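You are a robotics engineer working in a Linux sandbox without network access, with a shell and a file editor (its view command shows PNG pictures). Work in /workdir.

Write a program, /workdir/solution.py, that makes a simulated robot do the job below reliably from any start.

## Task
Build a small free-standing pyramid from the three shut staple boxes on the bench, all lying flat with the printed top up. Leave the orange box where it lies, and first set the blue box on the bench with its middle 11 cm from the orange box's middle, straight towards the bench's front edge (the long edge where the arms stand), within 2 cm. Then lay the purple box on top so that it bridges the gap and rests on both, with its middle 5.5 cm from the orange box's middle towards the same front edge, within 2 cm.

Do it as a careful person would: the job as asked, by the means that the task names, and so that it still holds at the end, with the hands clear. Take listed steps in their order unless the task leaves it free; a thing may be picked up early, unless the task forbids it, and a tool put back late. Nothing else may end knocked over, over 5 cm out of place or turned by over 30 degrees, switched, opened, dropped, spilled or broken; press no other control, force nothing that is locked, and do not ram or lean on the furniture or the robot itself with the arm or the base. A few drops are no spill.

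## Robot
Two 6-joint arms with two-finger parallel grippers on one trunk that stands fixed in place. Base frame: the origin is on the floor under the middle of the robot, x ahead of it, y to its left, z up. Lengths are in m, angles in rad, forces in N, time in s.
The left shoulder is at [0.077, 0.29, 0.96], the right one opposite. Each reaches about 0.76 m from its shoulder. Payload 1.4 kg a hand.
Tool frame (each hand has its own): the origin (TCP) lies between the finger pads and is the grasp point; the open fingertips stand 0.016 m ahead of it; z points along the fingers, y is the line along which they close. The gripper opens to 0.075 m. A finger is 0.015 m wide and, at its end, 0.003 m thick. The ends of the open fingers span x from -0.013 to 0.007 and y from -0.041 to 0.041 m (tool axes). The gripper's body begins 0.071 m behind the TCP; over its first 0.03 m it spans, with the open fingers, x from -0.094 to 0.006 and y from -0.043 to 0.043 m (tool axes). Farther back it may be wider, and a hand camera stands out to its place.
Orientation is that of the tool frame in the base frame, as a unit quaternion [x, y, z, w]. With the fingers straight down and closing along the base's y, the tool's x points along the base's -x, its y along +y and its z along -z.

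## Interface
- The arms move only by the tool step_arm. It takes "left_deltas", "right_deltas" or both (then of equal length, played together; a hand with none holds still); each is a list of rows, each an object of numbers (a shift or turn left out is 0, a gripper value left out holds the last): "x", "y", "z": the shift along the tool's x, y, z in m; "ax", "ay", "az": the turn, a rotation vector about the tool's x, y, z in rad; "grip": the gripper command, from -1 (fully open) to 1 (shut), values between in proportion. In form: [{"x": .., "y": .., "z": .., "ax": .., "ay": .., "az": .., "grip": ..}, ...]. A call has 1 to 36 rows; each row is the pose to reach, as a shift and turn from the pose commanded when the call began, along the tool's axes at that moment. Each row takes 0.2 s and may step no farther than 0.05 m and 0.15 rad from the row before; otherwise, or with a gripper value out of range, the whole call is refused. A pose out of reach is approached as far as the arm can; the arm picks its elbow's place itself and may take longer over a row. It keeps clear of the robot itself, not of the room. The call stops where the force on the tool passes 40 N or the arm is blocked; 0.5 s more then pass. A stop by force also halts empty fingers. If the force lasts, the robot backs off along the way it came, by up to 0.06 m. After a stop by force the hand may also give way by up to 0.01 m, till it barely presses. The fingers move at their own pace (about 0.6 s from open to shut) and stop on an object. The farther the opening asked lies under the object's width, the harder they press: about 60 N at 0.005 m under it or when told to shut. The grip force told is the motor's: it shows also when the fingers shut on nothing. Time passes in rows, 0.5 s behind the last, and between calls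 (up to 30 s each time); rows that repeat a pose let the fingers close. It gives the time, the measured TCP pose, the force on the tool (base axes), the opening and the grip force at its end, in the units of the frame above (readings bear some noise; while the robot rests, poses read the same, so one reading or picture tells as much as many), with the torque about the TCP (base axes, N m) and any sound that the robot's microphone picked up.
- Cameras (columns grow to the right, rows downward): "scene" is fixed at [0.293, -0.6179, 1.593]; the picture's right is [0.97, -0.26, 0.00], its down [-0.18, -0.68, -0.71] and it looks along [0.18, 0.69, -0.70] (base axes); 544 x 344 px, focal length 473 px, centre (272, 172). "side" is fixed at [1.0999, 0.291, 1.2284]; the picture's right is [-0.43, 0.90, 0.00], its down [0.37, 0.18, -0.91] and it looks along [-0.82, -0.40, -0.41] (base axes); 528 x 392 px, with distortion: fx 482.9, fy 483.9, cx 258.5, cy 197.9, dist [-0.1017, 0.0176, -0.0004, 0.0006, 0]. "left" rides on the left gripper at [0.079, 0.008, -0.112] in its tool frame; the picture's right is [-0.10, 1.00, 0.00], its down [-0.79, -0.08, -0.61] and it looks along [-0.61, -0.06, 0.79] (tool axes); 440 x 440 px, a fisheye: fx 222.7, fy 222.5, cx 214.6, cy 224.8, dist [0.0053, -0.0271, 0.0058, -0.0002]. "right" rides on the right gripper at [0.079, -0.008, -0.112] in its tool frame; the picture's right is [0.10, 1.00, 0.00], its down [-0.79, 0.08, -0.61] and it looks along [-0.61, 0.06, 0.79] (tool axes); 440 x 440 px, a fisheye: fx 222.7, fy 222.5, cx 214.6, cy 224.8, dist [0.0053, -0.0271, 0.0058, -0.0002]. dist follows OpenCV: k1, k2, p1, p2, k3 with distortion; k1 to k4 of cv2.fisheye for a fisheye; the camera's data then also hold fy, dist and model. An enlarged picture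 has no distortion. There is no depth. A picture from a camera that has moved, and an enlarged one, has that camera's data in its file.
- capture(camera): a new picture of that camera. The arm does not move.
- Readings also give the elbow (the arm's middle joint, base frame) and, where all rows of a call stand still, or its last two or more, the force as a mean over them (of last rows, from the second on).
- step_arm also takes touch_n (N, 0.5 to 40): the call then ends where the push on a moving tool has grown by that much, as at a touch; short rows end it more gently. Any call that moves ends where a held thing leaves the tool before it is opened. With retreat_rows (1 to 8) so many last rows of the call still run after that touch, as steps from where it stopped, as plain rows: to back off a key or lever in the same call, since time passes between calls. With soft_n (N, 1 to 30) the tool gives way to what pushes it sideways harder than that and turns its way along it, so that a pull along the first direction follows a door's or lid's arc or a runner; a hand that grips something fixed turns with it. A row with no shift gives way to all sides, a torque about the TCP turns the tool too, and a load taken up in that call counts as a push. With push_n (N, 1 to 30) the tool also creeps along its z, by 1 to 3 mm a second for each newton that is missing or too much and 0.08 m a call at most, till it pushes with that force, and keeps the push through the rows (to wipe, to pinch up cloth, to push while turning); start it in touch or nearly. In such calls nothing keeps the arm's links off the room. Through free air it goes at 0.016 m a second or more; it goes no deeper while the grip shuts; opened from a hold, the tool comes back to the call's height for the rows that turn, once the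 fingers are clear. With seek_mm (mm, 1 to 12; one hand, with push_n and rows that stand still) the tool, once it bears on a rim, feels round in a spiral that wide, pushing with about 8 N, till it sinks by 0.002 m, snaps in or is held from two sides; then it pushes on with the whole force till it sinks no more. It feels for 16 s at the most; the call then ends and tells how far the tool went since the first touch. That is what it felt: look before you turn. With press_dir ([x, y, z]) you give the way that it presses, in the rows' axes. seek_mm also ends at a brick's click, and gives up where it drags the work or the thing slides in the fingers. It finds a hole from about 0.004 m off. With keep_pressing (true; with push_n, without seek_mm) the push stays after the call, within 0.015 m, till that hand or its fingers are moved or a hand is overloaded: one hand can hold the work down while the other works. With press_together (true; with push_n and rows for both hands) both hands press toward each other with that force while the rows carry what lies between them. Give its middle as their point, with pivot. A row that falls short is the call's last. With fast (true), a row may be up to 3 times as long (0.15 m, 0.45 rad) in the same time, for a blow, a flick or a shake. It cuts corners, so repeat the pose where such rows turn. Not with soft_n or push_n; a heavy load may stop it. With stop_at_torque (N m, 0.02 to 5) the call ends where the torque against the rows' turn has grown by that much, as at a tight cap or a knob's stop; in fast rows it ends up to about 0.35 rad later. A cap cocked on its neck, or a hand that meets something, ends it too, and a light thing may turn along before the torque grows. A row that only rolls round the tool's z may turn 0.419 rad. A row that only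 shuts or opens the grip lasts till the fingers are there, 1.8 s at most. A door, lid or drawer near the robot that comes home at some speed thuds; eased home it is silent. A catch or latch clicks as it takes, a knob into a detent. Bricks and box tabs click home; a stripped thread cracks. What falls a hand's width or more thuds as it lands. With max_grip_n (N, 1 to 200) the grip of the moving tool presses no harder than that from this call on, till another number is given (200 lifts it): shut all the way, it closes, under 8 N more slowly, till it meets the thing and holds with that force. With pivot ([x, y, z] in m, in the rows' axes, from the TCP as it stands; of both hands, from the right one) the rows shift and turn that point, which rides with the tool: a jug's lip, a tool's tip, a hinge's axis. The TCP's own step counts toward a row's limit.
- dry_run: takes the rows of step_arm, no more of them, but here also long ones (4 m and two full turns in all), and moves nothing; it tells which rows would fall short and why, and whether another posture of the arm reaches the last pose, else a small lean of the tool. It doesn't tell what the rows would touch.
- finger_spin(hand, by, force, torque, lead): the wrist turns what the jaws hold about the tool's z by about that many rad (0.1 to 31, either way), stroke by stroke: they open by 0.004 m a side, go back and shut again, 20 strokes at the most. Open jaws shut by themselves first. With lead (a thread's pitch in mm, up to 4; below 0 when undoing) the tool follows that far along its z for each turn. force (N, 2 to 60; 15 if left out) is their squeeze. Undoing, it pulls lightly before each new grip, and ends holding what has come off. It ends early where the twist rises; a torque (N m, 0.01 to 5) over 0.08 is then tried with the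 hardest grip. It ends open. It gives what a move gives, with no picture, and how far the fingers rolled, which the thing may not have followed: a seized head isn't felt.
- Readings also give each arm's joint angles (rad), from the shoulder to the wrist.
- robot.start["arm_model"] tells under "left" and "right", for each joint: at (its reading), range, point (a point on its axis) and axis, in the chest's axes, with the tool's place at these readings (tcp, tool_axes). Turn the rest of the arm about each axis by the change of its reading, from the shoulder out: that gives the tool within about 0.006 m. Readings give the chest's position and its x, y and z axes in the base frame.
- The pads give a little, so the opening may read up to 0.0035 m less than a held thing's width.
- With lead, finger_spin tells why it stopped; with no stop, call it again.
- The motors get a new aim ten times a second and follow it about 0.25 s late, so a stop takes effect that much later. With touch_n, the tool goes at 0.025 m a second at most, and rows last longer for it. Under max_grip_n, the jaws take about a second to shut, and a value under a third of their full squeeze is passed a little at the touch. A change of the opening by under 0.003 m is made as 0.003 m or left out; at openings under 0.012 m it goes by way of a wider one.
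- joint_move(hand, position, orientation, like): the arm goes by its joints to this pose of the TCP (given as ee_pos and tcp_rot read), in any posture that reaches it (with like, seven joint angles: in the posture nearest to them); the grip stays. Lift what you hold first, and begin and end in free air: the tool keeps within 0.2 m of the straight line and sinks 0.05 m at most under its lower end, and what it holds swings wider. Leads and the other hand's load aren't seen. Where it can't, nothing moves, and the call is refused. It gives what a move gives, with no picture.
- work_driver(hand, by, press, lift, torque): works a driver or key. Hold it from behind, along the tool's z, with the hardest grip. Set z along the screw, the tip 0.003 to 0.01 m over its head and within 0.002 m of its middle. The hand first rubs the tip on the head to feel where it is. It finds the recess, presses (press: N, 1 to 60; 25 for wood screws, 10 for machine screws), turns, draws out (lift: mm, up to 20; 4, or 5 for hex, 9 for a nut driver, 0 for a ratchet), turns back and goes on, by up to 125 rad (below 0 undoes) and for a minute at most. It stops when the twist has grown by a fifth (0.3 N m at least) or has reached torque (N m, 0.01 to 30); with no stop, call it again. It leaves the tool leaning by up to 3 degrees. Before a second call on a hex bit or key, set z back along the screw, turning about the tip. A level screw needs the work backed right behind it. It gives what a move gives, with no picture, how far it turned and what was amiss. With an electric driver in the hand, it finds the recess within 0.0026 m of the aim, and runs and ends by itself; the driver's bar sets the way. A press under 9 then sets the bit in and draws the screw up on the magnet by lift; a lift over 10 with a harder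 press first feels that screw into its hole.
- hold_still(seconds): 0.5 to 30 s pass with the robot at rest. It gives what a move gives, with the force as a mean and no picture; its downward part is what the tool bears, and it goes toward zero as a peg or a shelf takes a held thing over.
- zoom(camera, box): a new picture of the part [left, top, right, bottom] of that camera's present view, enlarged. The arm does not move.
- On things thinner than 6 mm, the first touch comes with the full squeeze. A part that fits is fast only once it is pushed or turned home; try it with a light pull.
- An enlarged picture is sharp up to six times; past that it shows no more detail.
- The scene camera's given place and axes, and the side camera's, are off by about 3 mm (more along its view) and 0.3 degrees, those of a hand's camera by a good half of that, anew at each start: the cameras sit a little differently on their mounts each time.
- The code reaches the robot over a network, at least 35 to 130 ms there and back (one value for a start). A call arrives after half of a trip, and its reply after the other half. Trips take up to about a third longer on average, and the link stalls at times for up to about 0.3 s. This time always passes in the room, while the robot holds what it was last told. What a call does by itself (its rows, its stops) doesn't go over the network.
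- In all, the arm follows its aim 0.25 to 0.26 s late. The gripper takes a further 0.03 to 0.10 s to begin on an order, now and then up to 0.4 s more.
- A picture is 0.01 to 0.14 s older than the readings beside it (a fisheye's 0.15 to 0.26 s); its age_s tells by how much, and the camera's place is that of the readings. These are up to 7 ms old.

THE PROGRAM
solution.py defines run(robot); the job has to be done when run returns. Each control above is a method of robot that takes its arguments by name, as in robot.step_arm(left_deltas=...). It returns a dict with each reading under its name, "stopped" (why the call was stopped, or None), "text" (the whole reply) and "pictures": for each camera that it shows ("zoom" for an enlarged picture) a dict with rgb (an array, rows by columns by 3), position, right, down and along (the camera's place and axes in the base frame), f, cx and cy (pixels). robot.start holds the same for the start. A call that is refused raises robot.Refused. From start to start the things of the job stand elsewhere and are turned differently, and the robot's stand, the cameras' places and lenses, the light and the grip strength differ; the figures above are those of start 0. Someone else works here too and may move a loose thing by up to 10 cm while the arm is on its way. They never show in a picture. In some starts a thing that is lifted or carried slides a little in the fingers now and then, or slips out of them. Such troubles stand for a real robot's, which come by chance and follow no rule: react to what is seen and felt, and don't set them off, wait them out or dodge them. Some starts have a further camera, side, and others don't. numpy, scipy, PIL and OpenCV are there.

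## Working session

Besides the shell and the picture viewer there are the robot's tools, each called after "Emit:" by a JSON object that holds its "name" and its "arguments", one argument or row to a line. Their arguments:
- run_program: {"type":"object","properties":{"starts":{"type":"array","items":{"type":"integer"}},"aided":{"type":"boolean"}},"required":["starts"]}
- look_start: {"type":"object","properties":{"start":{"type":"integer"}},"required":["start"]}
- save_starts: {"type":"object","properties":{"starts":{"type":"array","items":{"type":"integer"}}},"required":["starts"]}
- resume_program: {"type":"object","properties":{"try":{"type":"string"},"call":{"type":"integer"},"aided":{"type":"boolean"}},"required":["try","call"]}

Start 0 reads:
time_s: 0.0
left_ee_pos: [0.303, 0.1375, 0.9666]
left_tcp_rot: [0.003, 1.0, -0.002, 0.0]
left_force: [-0.4, 0.4, 0.1]
left_torque: [-0.01, 0.01, -0.01]
left_opening: 0.0749
left_grasp_force: 0.0
left_joint angles: [0.513, 0.22, 0.0, 1.634, 1.286, 1.567, 0.51]
left_elbow: [0.127, 0.2619, 1.218]
right_ee_pos: [0.27, -0.4555, 0.991]
right_tcp_rot: [0.002, 1.0, -0.005, -0.001]
right_force: [0.6, -0.2, -0.1]
right_torque: [-0.01, -0.02, 0.0]
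right_opening: 0.0749
right_grasp_force: 0.1
right_joint angles: [-0.543, 0.094, 0.0, 1.682, 1.36, 1.581, -0.541]
right_elbow: [0.098, -0.323, 1.2231]
chest position: [-0.0001, -0.0001, 0.9599]
chest axes: [[1.0, -0.0002, 0.0], [0.0002, 1.0, 0.0], [0.0, 0.0, 1.0]]
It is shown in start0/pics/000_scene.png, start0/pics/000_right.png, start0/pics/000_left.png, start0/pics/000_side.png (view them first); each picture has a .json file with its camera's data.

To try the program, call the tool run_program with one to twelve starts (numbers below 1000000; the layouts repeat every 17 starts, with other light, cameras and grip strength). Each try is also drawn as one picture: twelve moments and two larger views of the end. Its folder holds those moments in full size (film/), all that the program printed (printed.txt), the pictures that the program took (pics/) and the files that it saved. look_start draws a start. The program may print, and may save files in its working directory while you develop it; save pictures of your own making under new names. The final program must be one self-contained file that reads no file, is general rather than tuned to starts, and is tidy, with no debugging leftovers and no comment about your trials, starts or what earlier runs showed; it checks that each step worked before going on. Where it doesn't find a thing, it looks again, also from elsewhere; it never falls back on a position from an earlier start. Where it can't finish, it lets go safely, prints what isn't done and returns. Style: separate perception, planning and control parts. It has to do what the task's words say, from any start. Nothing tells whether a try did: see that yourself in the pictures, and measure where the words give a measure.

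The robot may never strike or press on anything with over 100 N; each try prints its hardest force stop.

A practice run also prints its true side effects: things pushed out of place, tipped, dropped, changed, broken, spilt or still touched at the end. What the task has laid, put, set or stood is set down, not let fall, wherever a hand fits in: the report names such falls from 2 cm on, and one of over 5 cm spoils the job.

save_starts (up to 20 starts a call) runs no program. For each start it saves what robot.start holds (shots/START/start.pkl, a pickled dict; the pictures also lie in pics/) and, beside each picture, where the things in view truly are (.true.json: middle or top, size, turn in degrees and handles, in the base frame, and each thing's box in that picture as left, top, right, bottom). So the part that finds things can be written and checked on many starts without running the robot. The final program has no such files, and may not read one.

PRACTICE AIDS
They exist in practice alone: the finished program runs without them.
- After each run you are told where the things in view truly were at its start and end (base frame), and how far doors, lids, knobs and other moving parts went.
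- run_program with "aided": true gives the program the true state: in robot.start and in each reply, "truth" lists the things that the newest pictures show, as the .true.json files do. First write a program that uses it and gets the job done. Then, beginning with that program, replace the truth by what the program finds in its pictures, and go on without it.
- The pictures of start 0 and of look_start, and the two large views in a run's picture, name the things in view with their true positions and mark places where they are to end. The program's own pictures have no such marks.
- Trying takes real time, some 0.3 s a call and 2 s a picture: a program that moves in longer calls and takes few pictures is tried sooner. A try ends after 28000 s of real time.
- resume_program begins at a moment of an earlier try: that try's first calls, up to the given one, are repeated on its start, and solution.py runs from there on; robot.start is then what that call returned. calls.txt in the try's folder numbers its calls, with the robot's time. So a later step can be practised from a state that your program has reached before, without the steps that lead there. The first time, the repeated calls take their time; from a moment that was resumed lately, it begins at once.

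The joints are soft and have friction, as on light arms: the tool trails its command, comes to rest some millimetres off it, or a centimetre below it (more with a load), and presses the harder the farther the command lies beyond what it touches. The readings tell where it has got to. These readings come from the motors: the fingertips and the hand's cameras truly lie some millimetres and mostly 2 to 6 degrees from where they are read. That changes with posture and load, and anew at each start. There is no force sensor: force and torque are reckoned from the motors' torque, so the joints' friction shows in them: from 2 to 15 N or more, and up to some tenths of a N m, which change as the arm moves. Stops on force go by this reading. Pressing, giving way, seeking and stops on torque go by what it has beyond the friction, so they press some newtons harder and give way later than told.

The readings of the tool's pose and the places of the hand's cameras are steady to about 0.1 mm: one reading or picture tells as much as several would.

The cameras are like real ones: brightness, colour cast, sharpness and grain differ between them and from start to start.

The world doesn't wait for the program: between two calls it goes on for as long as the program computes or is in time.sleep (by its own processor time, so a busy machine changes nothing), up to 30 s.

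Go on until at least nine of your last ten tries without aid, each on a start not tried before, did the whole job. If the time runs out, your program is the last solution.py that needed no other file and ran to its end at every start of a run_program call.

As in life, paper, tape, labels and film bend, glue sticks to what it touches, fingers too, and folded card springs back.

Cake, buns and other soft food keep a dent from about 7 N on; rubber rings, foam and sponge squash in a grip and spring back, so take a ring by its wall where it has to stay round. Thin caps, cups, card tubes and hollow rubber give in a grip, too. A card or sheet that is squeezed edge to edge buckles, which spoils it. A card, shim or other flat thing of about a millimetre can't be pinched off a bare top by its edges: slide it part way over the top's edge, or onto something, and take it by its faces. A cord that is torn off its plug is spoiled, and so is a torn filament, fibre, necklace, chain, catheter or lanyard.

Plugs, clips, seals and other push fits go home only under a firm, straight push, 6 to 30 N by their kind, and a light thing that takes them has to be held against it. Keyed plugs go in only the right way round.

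```bash
cd /workdir; ls -laR . | head -50; cat start0/pics/*.json; nproc; python3 -c "import cv2,scipy,numpy;print(cv2.__version__,scipy.__version__,numpy.__version__)"
```

```text
.:
total 16
drwxr-xr-x  4 agent agent 4096 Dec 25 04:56 .
drwxr-xr-x 22 root  root  4096 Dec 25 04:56 ..
drwxr-xr-x  2 agent agent 4096 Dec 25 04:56 pics
drwxr-xr-x  3 agent agent 4096 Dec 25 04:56 start0

./pics:
total 8
drwxr-xr-x 2 agent agent 4096 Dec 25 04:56 .
drwxr-xr-x 4 agent agent 4096 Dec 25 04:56 ..

./start0:
total 12
drwxr-xr-x 3 agent agent 4096 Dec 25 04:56 .
drwxr-xr-x 4 agent agent 4096 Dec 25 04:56 ..
drwxr-xr-x 2 agent agent 4096 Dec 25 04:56 pics

./start0/pics:
total 1128
drwxr-xr-x 2 agent agent   4096 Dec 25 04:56 .
drwxr-xr-x 3 agent agent   4096 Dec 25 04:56 ..
-rw-r--r-- 1 agent agent    276 Jan  1  1970 000_left.json
-rw-r--r-- 1 agent agent 262636 Jan  1  1970 000_left.png
-rw-r--r-- 1 agent agent    275 Jan  1  1970 000_right.json
-rw-r--r-- 1 agent agent 278472 Jan  1  1970 000_right.png
-rw-r--r-- 1 agent agent    195 Jan  1  1970 000_scene.json
-rw-r--r-- 1 agent agent 272597 Jan  1  1970 000_scene.png
-rw-r--r-- 1 agent agent    276 Jan  1  1970 000_side.json
-rw-r--r-- 1 agent agent 309508 Jan  1  1970 000_side.png
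{"position": [0.2234, 0.1451, 1.0785], "right": [0.1018, 0.9948, -0.0024], "down": [0.7867, -0.079, 0.6122], "along": [0.6089, -0.0642, -0.7906], "f": 222.7, "cx": 214.6, "cy": 224.8, "fy": 222.5, "dist": [0.0053, -0.0271, 0.0058, -0.0002], "model": "fisheye", "age_s": 0.211}{"position": [0.1913, -0.462, 1.1035], "right": [-0.0948, 0.9955, -0.009], "down": [0.7886, 0.0806, 0.6095], "along": [0.6075, 0.0507, -0.7927], "f": 222.7, "cx": 214.6, "cy": 224.8, "fy": 222.5, "dist": [0.0053, -0.0271, 0.0058, -0.0002], "model": "fisheye", "age_s": 0.242}{"position": [0.293, -0.6179, 1.593], "right": [0.9663, -0.2574, 0.0], "down": [-0.1805, -0.6776, -0.713], "along": [0.1835, 0.689, -0.7012], "f": 472.6, "cx": 272.0, "cy": 172.0, "age_s": 0.078}{"position": [1.0999, 0.291, 1.2284], "right": [-0.4347, 0.9006, 0.0], "down": [0.3699, 0.1786, -0.9118], "along": [-0.8211, -0.3964, -0.4107], "f": 482.9, "cx": 258.5, "cy": 197.9, "fy": 483.9, "dist": [-0.1017, 0.0176, -0.0004, 0.0006, 0], "model": "radial", "age_s": 0.115}2
4.12.0 1.16.1 2.3.5
```

View /workdir/start0/pics/000_scene.png

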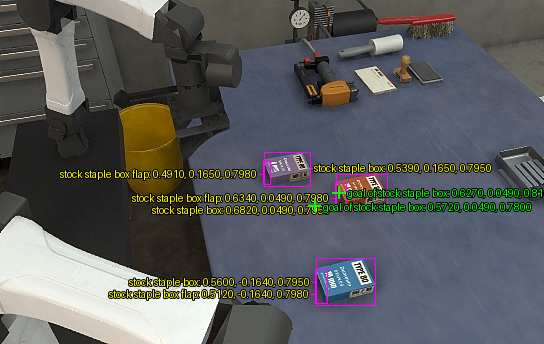

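View /workdir/start0/pics/000_right.png

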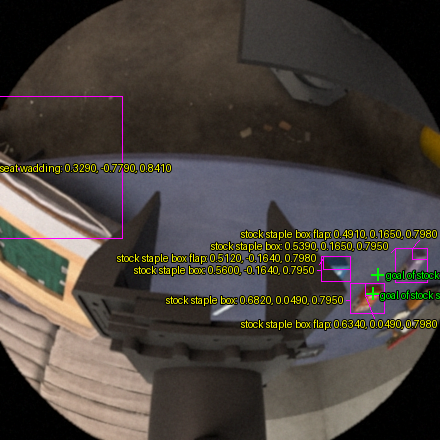

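View /workdir/start0/pics/000_left.png

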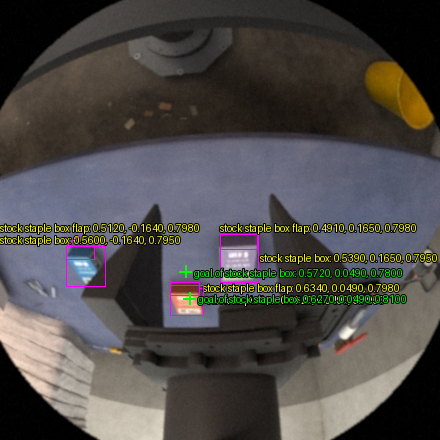

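View /workdir/start0/pics/000_side.png

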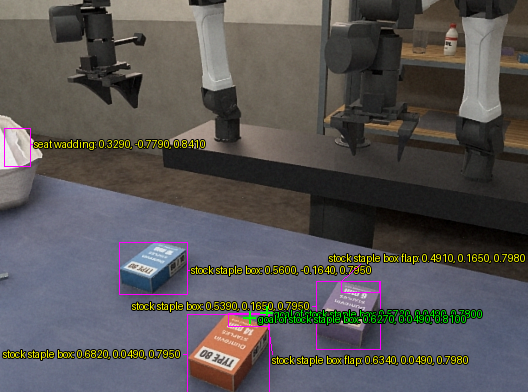

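Emit:
{"name": "save_starts", "arguments": {
  "starts": [0,1,2,3,4,5,6,7,8,9,10,11,12,13,14,15,16,17,18,19]
}}

```text
shots/0: start.pkl, pics/000_scene.true.json, pics/000_right.true.json, pics/000_left.true.json, pics/000_side.true.json
shots/1: start.pkl, pics/000_scene.true.json, pics/000_right.true.json, pics/000_left.true.json, pics/000_side.true.json
shots/2: start.pkl, pics/000_scene.true.json, pics/000_right.true.json, pics/000_left.true.json, pics/000_side.true.json
shots/3: start.pkl, pics/000_scene.true.json, pics/000_right.true.json, pics/000_left.true.json, pics/000_side.true.json
shots/4: start.pkl, pics/000_scene.true.json, pics/000_right.true.json, pics/000_left.true.json, pics/000_side.true.json
shots/5: start.pkl, pics/000_scene.true.json, pics/000_right.true.json, pics/000_left.true.json, pics/000_side.true.json
shots/6: start.pkl, pics/000_scene.true.json, pics/000_right.true.json, pics/000_left.true.json, pics/000_side.true.json
shots/7: start.pkl, pics/000_scene.true.json, pics/000_right.true.json, pics/000_left.true.json, pics/000_side.true.json
shots/8: start.pkl, pics/000_scene.true.json, pics/000_right.true.json, pics/000_left.true.json, pics/000_side.true.json
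shots/9: start.pkl, pics/000_scene.true.json, pics/000_right.true.json, pics/000_left.true.json, pics/000_side.true.json
shots/10: start.pkl, pics/000_scene.true.json, pics/000_right.true.json, pics/000_left.true.json, pics/000_side.true.json
shots/11: start.pkl, pics/000_scene.true.json, pics/000_right.true.json, pics/000_left.true.json, pics/000_side.true.json
shots/12: start.pkl, pics/000_scene.true.json, pics/000_right.true.json, pics/000_left.true.json, pics/000_side.true.json
shots/13: start.pkl, pics/000_scene.true.json, pics/000_right.true.json, pics/000_left.true.json, pics/000_side.true.json
shots/14: start.pkl, pics/000_scene.true.json, pics/000_right.true.json, pics/000_left.true.json, pics/000_side.true.json
shots/15: start.pkl, pics/000_scene.true.json, pics/000_right.true.json, pics/000_left.true.json, pics/000_side.true.json
shots/16: start.pkl, pics/000_scene.true.json, pics/000_right.true.json, pics/000_left.true.json, pics/000_side.true.json
shots/17: start.pkl, pics/000_scene.true.json, pics/000_right.true.json, pics/000_left.true.json, pics/000_side.true.json
shots/18: start.pkl, pics/000_scene.true.json, pics/000_right.true.json, pics/000_left.true.json, pics/000_side.true.json
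shots/19: start.pkl, pics/000_scene.true.json, pics/000_right.true.json, pics/000_left.true.json, pics/000_side.true.json
```

```bash
cd /workdir; ls shots/0 shots/0/pics; cat shots/0/pics/000_scene.true.json; echo; python3 -c "
import pickle
d=pickle.load(open('shots/0/start.pkl','rb'))
for k,v in d.items():
    if k=='pictures':
        for c,p in v.items(): print(c,{a:(b if a!='rgb' else b.shape) for a,b in p.items()})
    else: print(k,repr(v))
"
```

```text
shots/0:
pics
start.pkl

shots/0/pics:
000_left.json
000_left.png
000_left.true.json
000_right.json
000_right.png
000_right.true.json
000_scene.json
000_scene.png
000_scene.true.json
000_side.json
000_side.png
000_side.true.json
{"time_s": 0.0, "things": [{"name": "stock staple box", "centre": [0.56, -0.164, 0.795], "size": [0.064, 0.098, 0.03], "yaw": -90.0, "tilt": 0, "foot_top_z": [0.78, 0.81], "box": [316, 258, 375, 305]}, {"name": "main bench", "top": [0.81, -0.46, 0.78], "size": [2.4, 0.96], "yaw": -90.0}, {"name": "stock staple box", "centre": [0.539, 0.165, 0.795], "size": [0.064, 0.098, 0.03], "yaw": -90.0, "tilt": 0, "foot_top_z": [0.78, 0.81], "box": [264, 152, 310, 186]}, {"name": "stock staple box flap", "centre": [0.491, 0.165, 0.798], "moves": "turns", "axis": [0.0, -1.0, 0.0], "pivot": [0.49, 0.165, 0.782], "now": -0.0, "shut_open": [0.0, 90.0], "box": [263, 160, 270, 184]}, {"name": "seat wadding", "centre": [0.329, -0.779, 0.841], "corners": [[0.442, -0.611, 0.829], [0.431, -0.603, 0.848], [0.219, -0.949, 0.851], [0.231, -0.957, 0.829]], "top_z": 0.856, "own_corners": [[0.405, -0.63, 0.852], [0.231, -0.9, 0.854], [0.231, -0.957, 0.829], [0.442, -0.611, 0.829]], "lies_open": 0.86}, {"name": "stock staple box flap", "centre": [0.634, 0.049, 0.798], "moves": "turns", "axis": [0.0, -1.0, 0.0], "pivot":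 [0.633, 0.049, 0.782], "now": -0.0, "shut_open": [0.0, 90.0], "box": [335, 182, 346, 210]}, {"name": "stock staple box flap", "centre": [0.512, -0.164, 0.798], "moves": "turns", "axis": [0.0, -1.0, 0.0], "pivot": [0.51, -0.164, 0.782], "now": -0.0, "shut_open": [0.0, 90.0], "box": [315, 269, 327, 303]}, {"name": "stock staple box", "centre": [0.682, 0.049, 0.795], "size": [0.064, 0.098, 0.03], "yaw": -90.0, "tilt": 0, "foot_top_z": [0.78, 0.81], "box": [336, 174, 387, 210]}]}
stopped None
text 'time_s: 0.0\nleft_ee_pos: [0.303, 0.1375, 0.9666]\nleft_tcp_rot: [0.003, 1.0, -0.002, 0.0]\nleft_force: [-0.4, 0.4, 0.1]\nleft_torque: [-0.01, 0.01, -0.01]\nleft_opening: 0.0749\nleft_grasp_force: 0.0\nleft_joint angles: [0.513, 0.22, 0.0, 1.634, 1.286, 1.567, 0.51]\nleft_elbow: [0.127, 0.2619, 1.218]\nright_ee_pos: [0.27, -0.4555, 0.991]\nright_tcp_rot: [0.002, 1.0, -0.005, -0.001]\nright_force: [0.6, -0.2, -0.1]\nright_torque: [-0.01, -0.02, 0.0]\nright_opening: 0.0749\nright_grasp_force: 0.1\nright_joint angles: [-0.543, 0.094, 0.0, 1.682, 1.36, 1.581, -0.541]\nright_elbow: [0.098, -0.323, 1.2231]\nchest position: [-0.0001, -0.0001, 0.9599]\nchest axes: [[1.0, -0.0002, 0.0], [0.0002, 1.0, 0.0], [0.0, 0.0, 1.0]]'
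time_s 0.0
left_ee_pos [0.303, 0.1375, 0.9666]
left_tcp_rot [0.003, 1.0, -0.002, 0.0]
left_force [-0.4, 0.4, 0.1]
left_torque [-0.01, 0.01, -0.01]
left_opening 0.0749
left_grasp_force 0.0
left_joint angles [0.513, 0.22, 0.0, 1.634, 1.286, 1.567, 0.51]
left_elbow [0.127, 0.2619, 1.218]
right_ee_pos [0.27, -0.4555, 0.991]
right_tcp_rot [0.002, 1.0, -0.005, -0.001]
right_force [0.6, -0.2, -0.1]
right_torque [-0.01, -0.02, 0.0]
right_opening 0.0749
right_grasp_force 0.1
right_joint angles [-0.543, 0.094, 0.0, 1.682, 1.36, 1.581, -0.541]
right_elbow [0.098, -0.323, 1.2231]
chest position [-0.0001, -0.0001, 0.9599]
chest axes [[1.0, -0.0002, 0.0], [0.0002, 1.0, 0.0], [0.0, 0.0, 1.0]]
scene {'position': array([ 0.293 , -0.6179,  1.593 ]), 'right': array([ 0.9663, -0.2574,  0.    ]), 'down': array([-0.1805, -0.6776, -0.713 ]), 'along': array([ 0.1835,  0.689 , -0.7012]), 'f': 472.6, 'cx': 272.0, 'cy': 172.0, 'age_s': 0.078, 'rgb': (344, 544, 3)}
right {'position': array([ 0.1913, -0.462 ,  1.1035]), 'right': array([-0.0948,  0.9955, -0.009 ]), 'down': array([0.7886, 0.0806, 0.6095]), 'along': array([ 0.6075,  0.0507, -0.7927]), 'f': 222.7, 'cx': 214.6, 'cy': 224.8, 'fy': 222.5, 'dist': array([ 0.0053, -0.0271,  0.0058, -0.0002]), 'model': 'fisheye', 'age_s': 0.242, 'rgb': (440, 440, 3)}
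left {'position': array([0.2234, 0.1451, 1.0785]), 'right': array([ 0.1018,  0.9948, -0.0024]), 'down': array([ 0.7867, -0.079 ,  0.6122]), 'along': array([ 0.6089, -0.0642, -0.7906]), 'f': 222.7, 'cx': 214.6, 'cy': 224.8, 'fy': 222.5, 'dist': array([ 0.0053, -0.0271,  0.0058, -0.0002]), 'model': 'fisheye', 'age_s': 0.211, 'rgb': (440, 440, 3)}
side {'position': array([1.0999, 0.291 , 1.2284]), 'right': array([-0.4347,  0.9006,  0.    ]), 'down': array([ 0.3699,  0.1786, -0.9118]), 'along': array([-0.8211, -0.3964, -0.4107]), 'f': 482.9, 'cx': 258.5, 'cy': 197.9, 'fy': 483.9, 'dist': array([-0.1017,  0.0176, -0.0004,  0.0006,  0.    ]), 'model': 'radial', 'age_s': 0.115, 'rgb': (392, 528, 3)}
arm_model {'left': {'at': [0.51382, 0.21921, 0.0, 1.63433, 1.28596, 1.56748, 0.50946], 'range': [[-2.58309, 3.01942], [-1.53589, 2.05949], [0.0, 0.0], [0.03491, 3.05433], [-1.53589, 1.53589], [0.03491, 3.10669], [-2.05949, 2.05949]], 'point': [[0.06, 0.3, -0.0409], [0.0774, 0.2901, 0.0], [0.0774, 0.2901, 0.0], [0.1274, 0.2619, 0.2577], [0.3469, 0.1381, 0.247], [0.3814, 0.1186, 0.173], [0.347, 0.1379, 0.1377]], 'axis': [[0.0, 0.0, -1.0], [0.4915, 0.8709, 0.0], [0.0, 0.0, 0.0], [0.4915, 0.8709, 0.0], [0.4915, 0.8709, 0.0], [0.8709, -0.4915, 0.0021], [-0.0002, 0.004, 1.0]], 'slides': [False, False, False, False, False, False, False], 'tcp': [0.3031, 0.1375, 0.0067], 'tool_axes': [[-1.0, 0.0043, -0.0002], [0.0043, 1.0, -0.004], [0.0002, -0.004, -1.0]]}, 'right': {'at': [-0.54332, 0.09477, 0.0, 1.68285, 1.36031, 1.58127, -0.5407], 'range': [[-2.58309, 3.01942], [-1.53589, 2.05949], [0.0, 0.0], [0.03491, 3.05433], [-1.53589, 1.53589], [0.03491, 3.10669], [-2.05949, 2.05949]], 'point': [[0.06, -0.3, -0.0409], [0.0771, -0.3103, 0.0], [0.0771, -0.3103, 0.0], [0.0985, -0.3232, 0.2628], [0.3143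, -0.4536, 0.2712], [0.3483, -0.4742, 0.1974], [0.3144, -0.4541, 0.1619]], 'axis': [[0.0, 0.0, 1.0], [0.517, 0.856, 0.0], [0.0, 0.0, 0.0], [0.517, 0.856, 0.0], [0.517, 0.856, 0.0], [-0.856, 0.517, -0.0036], [-0.0023, -0.0108, -0.9999]], 'slides': [False, False, False, False, False, False, False], 'tcp': [0.2701, -0.4554, 0.031], 'tool_axes': [[-1.0, 0.0027, 0.0023], [0.0027, 0.9999, -0.0108], [-0.0023, -0.0108, -0.9999]]}}
```

```bash
cd /workdir; cat > summ.py <<'E'
import pickle,json,glob,sys
import numpy as np
for s in map(int,sys.argv[1:]):
    d=pickle.load(open(f'shots/{s}/start.pkl','rb'))
    print('==',s,'cams',list(d['pictures']) if 'pictures' in d else [k for k in d if isinstance(d[k],dict)], 'L',d['left_ee_pos'],'R',d['right_ee_pos'],'chest',d['chest position'],d['chest axes'][0])
    seen={}
    for f in glob.glob(f'shots/{s}/pics/*.true.json'):
        for t in json.load(open(f))['things']:
            k=(t['name'],tuple(t.get('centre',t.get('top',[]))))
            seen.setdefault(k,[t,[]])[1].append(f.split('_')[-1].split('.')[0])
    for k,(t,c) in sorted(seen.items()):
        if 'flap' in k[0]: continue
        print('  ',k,t.get('size'),t.get('yaw'),c)
    p=d['pictures']['scene']; print('   scene',p['position'],p['along'],p['f'],p['rgb'].shape,p.get('model'))
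E
python3 summ.py $(seq 0 19)
```

```text
== 0 cams ['scene', 'right', 'left', 'side'] L [0.303, 0.1375, 0.9666] R [0.27, -0.4555, 0.991] chest [-0.0001, -0.0001, 0.9599] [1.0, -0.0002, 0.0]
   ('main bench', (0.81, -0.46, 0.78)) [2.4, 0.96] -90.0 ['side', 'scene', 'right', 'left']
   ('seat wadding', (0.329, -0.779, 0.841)) None None ['side', 'scene', 'right', 'left']
   ('stock staple box', (0.539, 0.165, 0.795)) [0.064, 0.098, 0.03] -90.0 ['side', 'scene', 'right', 'left']
   ('stock staple box', (0.56, -0.164, 0.795)) [0.064, 0.098, 0.03] -90.0 ['side', 'scene', 'right', 'left']
   ('stock staple box', (0.682, 0.049, 0.795)) [0.064, 0.098, 0.03] -90.0 ['side', 'scene', 'right', 'left']
   scene [ 0.293  -0.6179  1.593 ] [ 0.1835  0.689  -0.7012] 472.6 (344, 544, 3) None
== 1 cams ['scene', 'right', 'left', 'side'] L [0.3556, 0.3285, 0.9668] R [0.303, -0.3886, 0.963] chest [-0.0, 0.0001, 0.96] [1.0, -0.0002, 0.0]
   ('magazine cover', (0.695, 0.507, 0.813)) None None ['side', 'scene', 'right', 'left']
   ('main bench', (0.81, -0.46, 0.78)) [2.4, 0.96] -90.0 ['side', 'scene', 'right', 'left']
   ('seat wadding', (0.329, -0.779, 0.841)) None None ['side', 'scene', 'right', 'left']
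   ('staple strip', (0.679, -0.452, 0.783)) [0.04, 0.012, 0.006] 172.0 ['side', 'scene', 'right', 'left']
   ('staple strip', (0.685, -0.464, 0.788)) [0.075, 0.012, 0.006] -155.0 ['side', 'scene', 'right', 'left']
   ('staple strip', (0.696, -0.509, 0.783)) [0.055, 0.012, 0.006] -174.0 ['side', 'scene', 'right', 'left']
   ('staple strip', (0.696, -0.475, 0.789)) [0.075, 0.012, 0.006] -153.0 ['side', 'scene', 'right', 'left']
   ('staple strip', (0.713, -0.405, 0.783)) [0.075, 0.012, 0.006] 143.0 ['side', 'scene', 'right', 'left']
   ('stapler trigger', (0.729, 0.466, 0.803)) None None ['side', 'scene', 'right', 'left']
   ('stock staple box', (0.456, 0.374, 0.795)) [0.064, 0.098, 0.03] -90.0 ['side', 'scene', 'right', 'left']
   ('stock staple box', (0.476, -0.018, 0.795)) [0.064, 0.098, 0.03] -90.0 ['side', 'scene', 'right', 'left']
   ('stock staple box', (0.683, 0.192, 0.795)) [0.064, 0.098, 0.03] -90.0 ['side', 'scene', 'right', 'left']
   scene [ 1.0756 -0.377   1.3836] [-0.7803  0.3844 -0.4934] 472.6 (344, 544, 3) None
== 2 cams ['scene', 'right', 'left', 'side'] L [0.3176, 0.1038, 0.9663] R [0.246, -0.4839, 1.0071] chest [0.0, 0.0001, 0.9599] [1.0, -0.0002, 0.0]
   ('main bench', (0.76, -0.51, 0.78)) [2.4, 0.96] -90.0 ['side', 'scene', 'right', 'left']
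   ('seat wadding', (0.279, -0.829, 0.841)) None None ['side', 'scene', 'right', 'left']
   ('staple strip', (0.629, -0.502, 0.783)) [0.04, 0.012, 0.006] 172.0 ['side', 'scene', 'right', 'left']
   ('staple strip', (0.635, -0.514, 0.788)) [0.075, 0.012, 0.006] -155.0 ['side', 'scene', 'right', 'left']
   ('stock staple box', (0.566, 0.11, 0.795)) [0.064, 0.098, 0.03] -90.0 ['side', 'scene', 'right', 'left']
   ('stock staple box', (0.583, -0.371, 0.795)) [0.064, 0.098, 0.03] -90.0 ['side', 'scene', 'right', 'left']
   ('stock staple box', (0.684, 0.011, 0.795)) [0.064, 0.098, 0.03] -90.0 ['side', 'scene', 'right', 'left']
   scene [ 0.9119 -0.1386  1.6207] [-0.539   0.0088 -0.8423] 472.6 (344, 544, 3) None
== 3 cams ['scene', 'right', 'left', 'side'] L [0.2688, 0.0507, 0.9669] R [0.2974, -0.259, 1.0295] chest [0.0, 0.0001, 0.9598] [1.0, -0.0002, 0.0]
   ('main bench', (0.76, -0.46, 0.78)) [2.4, 0.96] -90.0 ['side', 'scene', 'right', 'left']
   ('stock staple box', (0.384, 0.07, 0.795)) [0.064, 0.098, 0.03] -90.0 ['side', 'scene', 'right', 'left']
   ('stock staple box', (0.405, -0.373, 0.795)) [0.064, 0.098, 0.03] -90.0 ['side', 'scene', 'right', 'left']
   ('stock staple box', (0.619, -0.094, 0.795)) [0.064, 0.098, 0.03] -90.0 ['side', 'scene', 'right', 'left']
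   scene [0.9176 0.2199 1.4151] [-0.7105 -0.3768 -0.5944] 472.6 (344, 544, 3) None
== 4 cams ['scene', 'right', 'left', 'side'] L [0.2732, 0.0183, 0.9971] R [0.304, -0.251, 1.0053] chest [-0.0001, 0.0, 0.96] [1.0, -0.0002, 0.0]
   ('main bench', (0.81, -0.51, 0.78)) [2.4, 0.96] -90.0 ['side', 'scene', 'right', 'left']
   ('stock staple box', (0.367, -0.278, 0.795)) [0.064, 0.098, 0.03] -90.0 ['side', 'scene', 'right', 'left']
   ('stock staple box', (0.408, 0.036, 0.795)) [0.064, 0.098, 0.03] -90.0 ['side', 'scene', 'right', 'left']
   ('stock staple box', (0.562, -0.143, 0.795)) [0.064, 0.098, 0.03] -90.0 ['side', 'scene', 'right', 'left']
   scene [ 0.865  -0.3462  1.3627] [-0.7141  0.3235 -0.6208] 472.6 (344, 544, 3) None
== 5 cams ['scene', 'right', 'left', 'side'] L [0.3064, 0.1308, 1.0145] R [0.3405, -0.1966, 0.9661] chest [-0.0001, 0.0, 0.9599] [1.0, -0.0002, 0.0]
   ('main bench', (0.71, -0.46, 0.78)) [2.4, 0.96] -90.0 ['side', 'scene', 'right', 'left']
   ('staple strip', (0.579, -0.452, 0.783)) [0.04, 0.012, 0.006] 172.0 ['side', 'scene', 'right', 'left']
   ('staple strip', (0.585, -0.464, 0.788)) [0.075, 0.012, 0.006] -155.0 ['side', 'scene', 'right', 'left']
   ('staple strip', (0.596, -0.509, 0.783)) [0.055, 0.012, 0.006] -174.0 ['side', 'scene', 'right', 'left']
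   ('staple strip', (0.596, -0.475, 0.789)) [0.075, 0.012, 0.006] -153.0 ['side', 'scene', 'right', 'left']
   ('staple strip', (0.61, -0.485, 0.783)) [0.055, 0.012, 0.006] 177.0 ['side', 'scene', 'right', 'left']
   ('staple strip', (0.613, -0.405, 0.783)) [0.075, 0.012, 0.006] 143.0 ['side', 'scene', 'right', 'left']
   ('staple strip', (0.623, -0.463, 0.783)) [0.048, 0.012, 0.006] 172.0 ['side', 'scene', 'right', 'left']
   ('stock staple box', (0.302, 0.198, 0.795)) [0.064, 0.098, 0.03] -90.0 ['side', 'scene', 'right', 'left']
   ('stock staple box', (0.323, -0.328, 0.795)) [0.064, 0.098, 0.03] -90.0 ['side', 'scene', 'right', 'left']
   ('stock staple box', (0.458, 0.034, 0.795)) [0.064, 0.098, 0.03] -90.0 ['side', 'scene', 'right', 'left']
   scene [ 0.8959 -0.1761  1.3912] [-0.7901  0.128  -0.5995] 472.6 (344, 544, 3) None
== 6 cams ['scene', 'right', 'left', 'side'] L [0.2711, 0.0175, 0.9673] R [0.3016, -0.2537, 1.0007] chest [0.0001, -0.0, 0.96] [1.0, -0.0002, 0.0]
   ('main bench', (0.71, -0.46, 0.78)) [2.4, 0.96] -90.0 ['side', 'scene', 'right', 'left']
   ('staple strip', (0.579, -0.452, 0.783)) [0.04, 0.012, 0.006] 172.0 ['side', 'scene', 'right', 'left']
   ('staple strip', (0.585, -0.464, 0.788)) [0.075, 0.012, 0.006] -155.0 ['side', 'scene', 'right', 'left']
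   ('staple strip', (0.596, -0.509, 0.783)) [0.055, 0.012, 0.006] -174.0 ['side', 'scene', 'right', 'left']
   ('staple strip', (0.596, -0.475, 0.789)) [0.075, 0.012, 0.006] -153.0 ['side', 'scene', 'right', 'left']
   ('staple strip', (0.61, -0.485, 0.783)) [0.055, 0.012, 0.006] 177.0 ['side', 'scene', 'right', 'left']
   ('staple strip', (0.613, -0.405, 0.783)) [0.075, 0.012, 0.006] 143.0 ['side', 'scene', 'right', 'left']
   ('staple strip', (0.623, -0.463, 0.783)) [0.048, 0.012, 0.006] 172.0 ['side', 'scene', 'right', 'left']
   ('stock staple box', (0.299, -0.348, 0.795)) [0.064, 0.098, 0.03] -90.0 ['side', 'scene', 'right', 'left']
   ('stock staple box', (0.302, 0.068, 0.795)) [0.064, 0.098, 0.03] -90.0 ['side', 'scene', 'right', 'left']
   ('stock staple box', (0.506, -0.148, 0.795)) [0.064, 0.098, 0.03] -90.0 ['side', 'scene', 'right', 'left']
   scene [ 0.7657 -0.2046  1.5592] [-0.5919  0.0754 -0.8025] 472.6 (344, 544, 3) None
== 7 cams ['scene', 'right', 'left', 'side'] L [0.3235, 0.0875, 0.9667] R [0.357, -0.219, 0.9663] chest [0.0, -0.0001, 0.9601] [1.0, -0.0002, 0.0]
   ('main bench', (0.76, -0.46, 0.78)) [2.4, 0.96] -90.0 ['side', 'scene', 'right', 'left']
   ('staple strip', (0.629, -0.452, 0.783)) [0.04, 0.012, 0.006] 172.0 ['side', 'scene', 'right', 'left']
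   ('staple strip', (0.635, -0.464, 0.788)) [0.075, 0.012, 0.006] -155.0 ['side', 'scene', 'right', 'left']
   ('staple strip', (0.646, -0.509, 0.783)) [0.055, 0.012, 0.006] -174.0 ['side', 'scene', 'right', 'left']
   ('staple strip', (0.646, -0.475, 0.789)) [0.075, 0.012, 0.006] -153.0 ['side', 'scene', 'right', 'left']
   ('staple strip', (0.663, -0.405, 0.783)) [0.075, 0.012, 0.006] 143.0 ['side', 'scene', 'right', 'left']
   ('staple strip', (0.673, -0.463, 0.783)) [0.048, 0.012, 0.006] 172.0 ['side', 'scene', 'right', 'left']
   ('stock staple box', (0.356, 0.161, 0.795)) [0.064, 0.098, 0.03] -90.0 ['side', 'scene', 'right', 'left']
   ('stock staple box', (0.398, -0.318, 0.795)) [0.064, 0.098, 0.03] -90.0 ['side', 'scene', 'right', 'left']
   ('stock staple box', (0.536, -0.074, 0.795)) [0.064, 0.098, 0.03] -90.0 ['side', 'scene', 'right', 'left']
   scene [0.9438 0.0691 1.401 ] [-0.7912 -0.1803 -0.5844] 472.6 (344, 544, 3) None
== 8 cams ['scene', 'right', 'left', 'side'] L [0.2795, 0.3223, 0.9656] R [0.3161, -0.3479, 0.962] chest [0.0001, 0.0001, 0.9598] [1.0, -0.0002, 0.0]
   ('main bench', (0.76, -0.41, 0.78)) [2.4, 0.96] -90.0 ['side', 'scene', 'right', 'left']
   ('seat wadding', (0.279, -0.729, 0.841)) None None ['side', 'scene', 'right', 'left']
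   ('staple strip', (0.629, -0.402, 0.783)) [0.04, 0.012, 0.006] 172.0 ['side', 'scene', 'right', 'left']
   ('staple strip', (0.635, -0.414, 0.788)) [0.075, 0.012, 0.006] -155.0 ['side', 'scene', 'right', 'left']
   ('staple strip', (0.646, -0.459, 0.783)) [0.055, 0.012, 0.006] -174.0 ['side', 'scene', 'right', 'left']
   ('staple strip', (0.646, -0.425, 0.789)) [0.075, 0.012, 0.006] -153.0 ['side', 'scene', 'right', 'left']
   ('staple strip', (0.658, -0.473, 0.787)) [0.075, 0.012, 0.006] -135.0 ['side', 'scene', 'right', 'left']
   ('staple strip', (0.66, -0.435, 0.783)) [0.055, 0.012, 0.006] 177.0 ['side', 'scene', 'right', 'left']
   ('staple strip', (0.663, -0.355, 0.783)) [0.075, 0.012, 0.006] 143.0 ['side', 'scene', 'right', 'left']
   ('staple strip', (0.673, -0.413, 0.783)) [0.048, 0.012, 0.006] 172.0 ['side', 'scene', 'right', 'left']
   ('stock staple box', (0.404, 0.512, 0.795)) [0.064, 0.098, 0.03] -90.0 ['side', 'scene', 'right', 'left']
   ('stock staple box', (0.414, 0.052, 0.795)) [0.064, 0.098, 0.03] -90.0 ['side', 'scene', 'right', 'left']
   ('stock staple box', (0.522, 0.32, 0.795)) [0.064, 0.098, 0.03] -90.0 ['side', 'scene', 'right', 'left']
   scene [ 0.8279 -0.1821  1.6724] [-0.5145  0.3741 -0.7716] 472.6 (344, 544, 3) None
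== 9 cams ['scene', 'right', 'left', 'side'] L [0.3405, 0.2636, 0.9669] R [0.2681, -0.054, 0.9668] chest [-0.0002, 0.0001, 0.9599] [1.0, -0.0002, 0.0]
   ('magazine cover', (0.645, 0.507, 0.813)) None None ['side', 'scene', 'right', 'left']
   ('main bench', (0.76, -0.46, 0.78)) [2.4, 0.96] -90.0 ['side', 'scene', 'right', 'left']
   ('stapler trigger', (0.679, 0.466, 0.803)) None None ['side', 'scene', 'right', 'left']
   ('stock staple box', (0.332, 0.292, 0.795)) [0.064, 0.098, 0.03] -90.0 ['side', 'scene', 'right', 'left']
   ('stock staple box', (0.37, -0.212, 0.795)) [0.064, 0.098, 0.03] -90.0 ['side', 'scene', 'right', 'left']
   ('stock staple box', (0.544, 0.11, 0.795)) [0.064, 0.098, 0.03] -90.0 ['side', 'scene', 'right', 'left']
   scene [0.8752 0.4183 1.3316] [-0.7233 -0.4549 -0.5195] 472.6 (344, 544, 3) None
== 10 cams ['scene', 'right', 'left', 'side'] L [0.3021, 0.1414, 0.9665] R [0.278, -0.4409, 0.9979] chest [-0.0001, -0.0, 0.9602] [1.0, -0.0002, 0.0]
   ('main bench', (0.76, -0.46, 0.78)) [2.4, 0.96] -90.0 ['side', 'scene', 'right', 'left']
   ('seat wadding', (0.279, -0.779, 0.841)) None None ['side', 'scene', 'right', 'left']
   ('staple strip', (0.629, -0.452, 0.783)) [0.04, 0.012, 0.006] 172.0 ['side', 'scene', 'right', 'left']
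   ('staple strip', (0.635, -0.464, 0.788)) [0.075, 0.012, 0.006] -155.0 ['side', 'scene', 'right', 'left']
   ('staple strip', (0.646, -0.509, 0.783)) [0.055, 0.012, 0.006] -174.0 ['side', 'scene', 'right', 'left']
   ('staple strip', (0.646, -0.475, 0.789)) [0.075, 0.012, 0.006] -153.0 ['side', 'scene', 'right', 'left']
   ('staple strip', (0.658, -0.523, 0.787)) [0.075, 0.012, 0.006] -135.0 ['side', 'scene', 'right', 'left']
   ('staple strip', (0.663, -0.405, 0.783)) [0.075, 0.012, 0.006] 143.0 ['side', 'scene', 'right', 'left']
   ('stock staple box', (0.416, 0.261, 0.795)) [0.064, 0.098, 0.03] -90.0 ['side', 'scene', 'right', 'left']
   ('stock staple box', (0.441, -0.21, 0.795)) [0.064, 0.098, 0.03] -90.0 ['side', 'scene', 'right', 'left']
   ('stock staple box', (0.62, 0.074, 0.795)) [0.064, 0.098, 0.03] -90.0 ['side', 'scene', 'right', 'left']
   scene [1.0778 0.059  1.3864] [-0.8265 -0.1073 -0.5526] 472.6 (344, 544, 3) None
== 11 cams ['scene', 'right', 'left', 'side'] L [0.3172, 0.1059, 0.9667] R [0.2515, -0.4765, 0.9998] chest [-0.0001, 0.0, 0.9601] [1.0, -0.0002, 0.0]
   ('main bench', (0.81, -0.41, 0.78)) [2.4, 0.96] -90.0 ['side', 'scene', 'right', 'left']
   ('seat wadding', (0.329, -0.729, 0.841)) None None ['side', 'scene', 'right', 'left']
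   ('stock staple box', (0.424, -0.297, 0.795)) [0.064, 0.098, 0.03] -90.0 ['side', 'scene', 'right', 'left']
   ('stock staple box', (0.451, 0.149, 0.795)) [0.064, 0.098, 0.03] -90.0 ['side', 'scene', 'right', 'left']
   ('stock staple box', (0.628, 0.007, 0.795)) [0.064, 0.098, 0.03] -90.0 ['side', 'scene', 'right', 'left']
   scene [ 1.0296 -0.6122  1.8094] [-0.5487  0.425  -0.7199] 472.6 (344, 544, 3) None
== 12 cams ['scene', 'right', 'left', 'side'] L [0.2632, 0.0775, 0.9935] R [0.2903, -0.1642, 1.0288] chest [-0.0001, 0.0, 0.9601] [1.0, -0.0002, 0.0]
   ('main bench', (0.76, -0.46, 0.78)) [2.4, 0.96] -90.0 ['side', 'scene', 'right', 'left']
   ('stock staple box', (0.32, 0.08, 0.795)) [0.064, 0.098, 0.03] -90.0 ['side', 'scene', 'right', 'left']
   ('stock staple box', (0.358, -0.188, 0.795)) [0.064, 0.098, 0.03] -90.0 ['side', 'scene', 'right', 'left']
   ('stock staple box', (0.594, 0.006, 0.795)) [0.064, 0.098, 0.03] -90.0 ['side', 'scene', 'right', 'left']
   scene [ 0.8329 -0.4148  1.3423] [-0.6677  0.4927 -0.558 ] 472.6 (344, 544, 3) None
== 13 cams ['scene', 'right', 'left', 'side'] L [0.3293, 0.2185, 0.997] R [0.2698, -0.0468, 0.9663] chest [-0.0001, 0.0001, 0.9601] [1.0, -0.0002, 0.0]
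   ('magazine cover', (0.595, 0.507, 0.813)) None None ['side', 'scene', 'right', 'left']
   ('main bench', (0.71, -0.46, 0.78)) [2.4, 0.96] -90.0 ['side', 'scene', 'right', 'left']
   ('stapler trigger', (0.629, 0.466, 0.803)) None None ['side', 'scene', 'right', 'left']
   ('stock staple box', (0.348, 0.341, 0.795)) [0.064, 0.098, 0.03] -90.0 ['side', 'scene', 'right', 'left']
   ('stock staple box', (0.373, -0.189, 0.795)) [0.064, 0.098, 0.03] -90.0 ['side', 'scene', 'right', 'left']
   ('stock staple box', (0.566, 0.118, 0.795)) [0.064, 0.098, 0.03] -90.0 ['side', 'scene', 'right', 'left']
   scene [1.2692 0.0931 1.6201] [-0.8083 -0.0166 -0.5885] 472.6 (344, 544, 3) None
== 14 cams ['scene', 'right', 'left', 'side'] L [0.3142, 0.1104, 0.9673] R [0.2529, -0.4761, 1.0178] chest [-0.0001, 0.0, 0.9601] [1.0, -0.0002, 0.0]
   ('main bench', (0.76, -0.46, 0.78)) [2.4, 0.96] -90.0 ['side', 'scene', 'right', 'left']
   ('seat wadding', (0.279, -0.779, 0.841)) None None ['side', 'scene', 'right', 'left']
   ('staple strip', (0.629, -0.452, 0.783)) [0.04, 0.012, 0.006] 172.0 ['side', 'scene', 'right', 'left']
   ('staple strip', (0.635, -0.464, 0.788)) [0.075, 0.012, 0.006] -155.0 ['side', 'scene', 'right', 'left']
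   ('stock staple box', (0.466, 0.152, 0.795)) [0.064, 0.098, 0.03] -90.0 ['side', 'scene', 'right', 'left']
   ('stock staple box', (0.504, -0.184, 0.795)) [0.064, 0.098, 0.03] -90.0 ['side', 'scene', 'right', 'left']
   ('stock staple box', (0.614, -0.047, 0.795)) [0.064, 0.098, 0.03] -90.0 ['side', 'scene', 'right', 'left']
   scene [1.2663 0.2418 1.6227] [-0.7496 -0.2732 -0.6028] 472.6 (344, 544, 3) None
== 15 cams ['scene', 'right', 'left', 'side'] L [0.3444, 0.1914, 0.9667] R [0.3195, -0.093, 0.9667] chest [0.0001, -0.0001, 0.9601] [1.0, 0.0, 0.0]
   ('main bench', (0.81, -0.46, 0.78)) [2.4, 0.96] -90.0 ['side', 'scene', 'right', 'left']
   ('stock staple box', (0.389, 0.252, 0.795)) [0.064, 0.098, 0.03] -90.0 ['side', 'scene', 'right', 'left']
   ('stock staple box', (0.425, -0.141, 0.795)) [0.064, 0.098, 0.03] -90.0 ['side', 'scene', 'right', 'left']
   ('stock staple box', (0.543, 0.114, 0.795)) [0.064, 0.098, 0.03] -90.0 ['side', 'scene', 'right', 'left']
   scene [ 1.2573 -0.1034  1.5138] [-0.8355  0.1321 -0.5334] 472.6 (344, 544, 3) None
== 16 cams ['scene', 'right', 'left', 'side'] L [0.2851, 0.2709, 0.9653] R [0.2727, 0.0039, 0.9676] chest [-0.0003, 0.0, 0.9601] [1.0, -0.0002, 0.0]
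   ('magazine cover', (0.595, 0.557, 0.813)) None None ['side', 'scene', 'right', 'left']
   ('main bench', (0.71, -0.41, 0.78)) [2.4, 0.96] -90.0 ['side', 'scene', 'right', 'left']
   ('stock staple box', (0.335, 0.02, 0.795)) [0.064, 0.098, 0.03] -90.0 ['side', 'scene', 'right', 'left']
   ('stock staple box', (0.379, 0.281, 0.795)) [0.064, 0.098, 0.03] -90.0 ['side', 'scene', 'right', 'left']
   ('stock staple box', (0.528, 0.181, 0.795)) [0.064, 0.098, 0.03] -90.0 ['side', 'scene', 'right', 'left']
   scene [0.7748 0.1911 1.501 ] [-0.6318 -0.0637 -0.7725] 472.6 (344, 544, 3) None
== 17 cams ['scene', 'right', 'left', 'side'] L [0.2504, 0.1062, 1.0264] R [0.2683, -0.4533, 0.9643] chest [-0.0002, 0.0, 0.9599] [1.0, 0.0, 0.0]
   ('main bench', (0.81, -0.46, 0.78)) [2.4, 0.96] -90.0 ['side', 'scene', 'right', 'left']
   ('seat wadding', (0.329, -0.779, 0.841)) None None ['side', 'scene', 'right', 'left']
   ('staple strip', (0.679, -0.452, 0.783)) [0.04, 0.012, 0.006] 172.0 ['side', 'scene', 'right', 'left']
   ('stock staple box', (0.539, 0.165, 0.795)) [0.064, 0.098, 0.03] -90.0 ['side', 'scene', 'right', 'left']
   ('stock staple box', (0.56, -0.164, 0.795)) [0.064, 0.098, 0.03] -90.0 ['side', 'scene', 'right', 'left']
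   scene [ 1.3209 -0.4953  1.6169] [-0.7534  0.3037 -0.5832] 472.6 (344, 544, 3) None
== 18 cams ['scene', 'right', 'left', 'side'] L [0.327, 0.3337, 0.9657] R [0.3031, -0.3888, 0.9636] chest [0.0, 0.0002, 0.9599] [1.0, -0.0002, 0.0]
   ('magazine cover', (0.695, 0.507, 0.813)) None None ['side', 'scene', 'right', 'left']
   ('main bench', (0.81, -0.46, 0.78)) [2.4, 0.96] -90.0 ['side', 'scene', 'right', 'left']
   ('seat wadding', (0.329, -0.779, 0.841)) None None ['side', 'scene', 'right', 'left']
   ('staple strip', (0.679, -0.452, 0.783)) [0.04, 0.012, 0.006] 172.0 ['side', 'scene', 'right', 'left']
   ('staple strip', (0.685, -0.464, 0.788)) [0.075, 0.012, 0.006] -155.0 ['side', 'scene', 'right', 'left']
   ('staple strip', (0.696, -0.475, 0.789)) [0.075, 0.012, 0.006] -153.0 ['side', 'scene', 'right', 'left']
   ('staple strip', (0.713, -0.405, 0.783)) [0.075, 0.012, 0.006] 143.0 ['side', 'scene', 'right', 'left']
   ('stock staple box', (0.456, 0.374, 0.795)) [0.064, 0.098, 0.03] -90.0 ['side', 'scene', 'right', 'left']
   ('stock staple box', (0.476, -0.018, 0.795)) [0.064, 0.098, 0.03] -90.0 ['side', 'scene', 'right', 'left']
   ('stock staple box', (0.683, 0.192, 0.795)) [0.064, 0.098, 0.03] -90.0 ['side', 'scene', 'right', 'left']
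   scene [1.096  0.3379 1.4002] [-0.7765 -0.2799 -0.5645] 472.6 (344, 544, 3) None
== 19 cams ['scene', 'right', 'left', 'side'] L [0.2549, 0.0895, 1.0031] R [0.246, -0.4843, 1.0269] chest [0.0, -0.0002, 0.96] [1.0, -0.0002, 0.0]
   ('main bench', (0.76, -0.51, 0.78)) [2.4, 0.96] -90.0 ['side', 'scene', 'right', 'left']
   ('seat wadding', (0.279, -0.829, 0.841)) None None ['side', 'scene', 'right', 'left']
   ('stock staple box', (0.566, 0.11, 0.795)) [0.064, 0.098, 0.03] -90.0 ['side', 'scene', 'right', 'left']
   ('stock staple box', (0.583, -0.371, 0.795)) [0.064, 0.098, 0.03] -90.0 ['side', 'scene', 'right', 'left']
   scene [ 1.3952 -0.4591  1.5665] [-0.7915  0.24   -0.562 ] 472.6 (344, 544, 3) None
```

```bash
cd /workdir; cat > mont.py <<'E'
import sys,cv2,numpy as np
def mont(files,out,cols,size=None):
    ims=[cv2.imread(f) for f in files]
    ims=[i if i is not None else np.zeros((10,10,3),np.uint8) for i in ims]
    h=max(i.shape[0] for i in ims);w=max(i.shape[1] for i in ims)
    rows=(len(ims)+cols-1)//cols
    M=np.zeros((rows*h,cols*w,3),np.uint8)
    for k,i in enumerate(ims):
        r,c=divmod(k,cols);M[r*h:r*h+i.shape[0],c*w:c*w+i.shape[1]]=i
        cv2.putText(M,files[k][-28:],(c*w+3,r*h+12),0,0.4,(0,255,255),1)
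    cv2.imwrite(out,M)
if __name__=='__main__':
    mont(sys.argv[3:],sys.argv[1],int(sys.argv[2]))
E
python3 mont.py m1.png 3 $(for i in $(seq 0 8); do echo shots/$i/pics/000_scene.png; done); python3 mont.py m2.png 3 $(for i in $(seq 9 17); do echo shots/$i/pics/000_scene.png; done)
```

```text
(no output)
```

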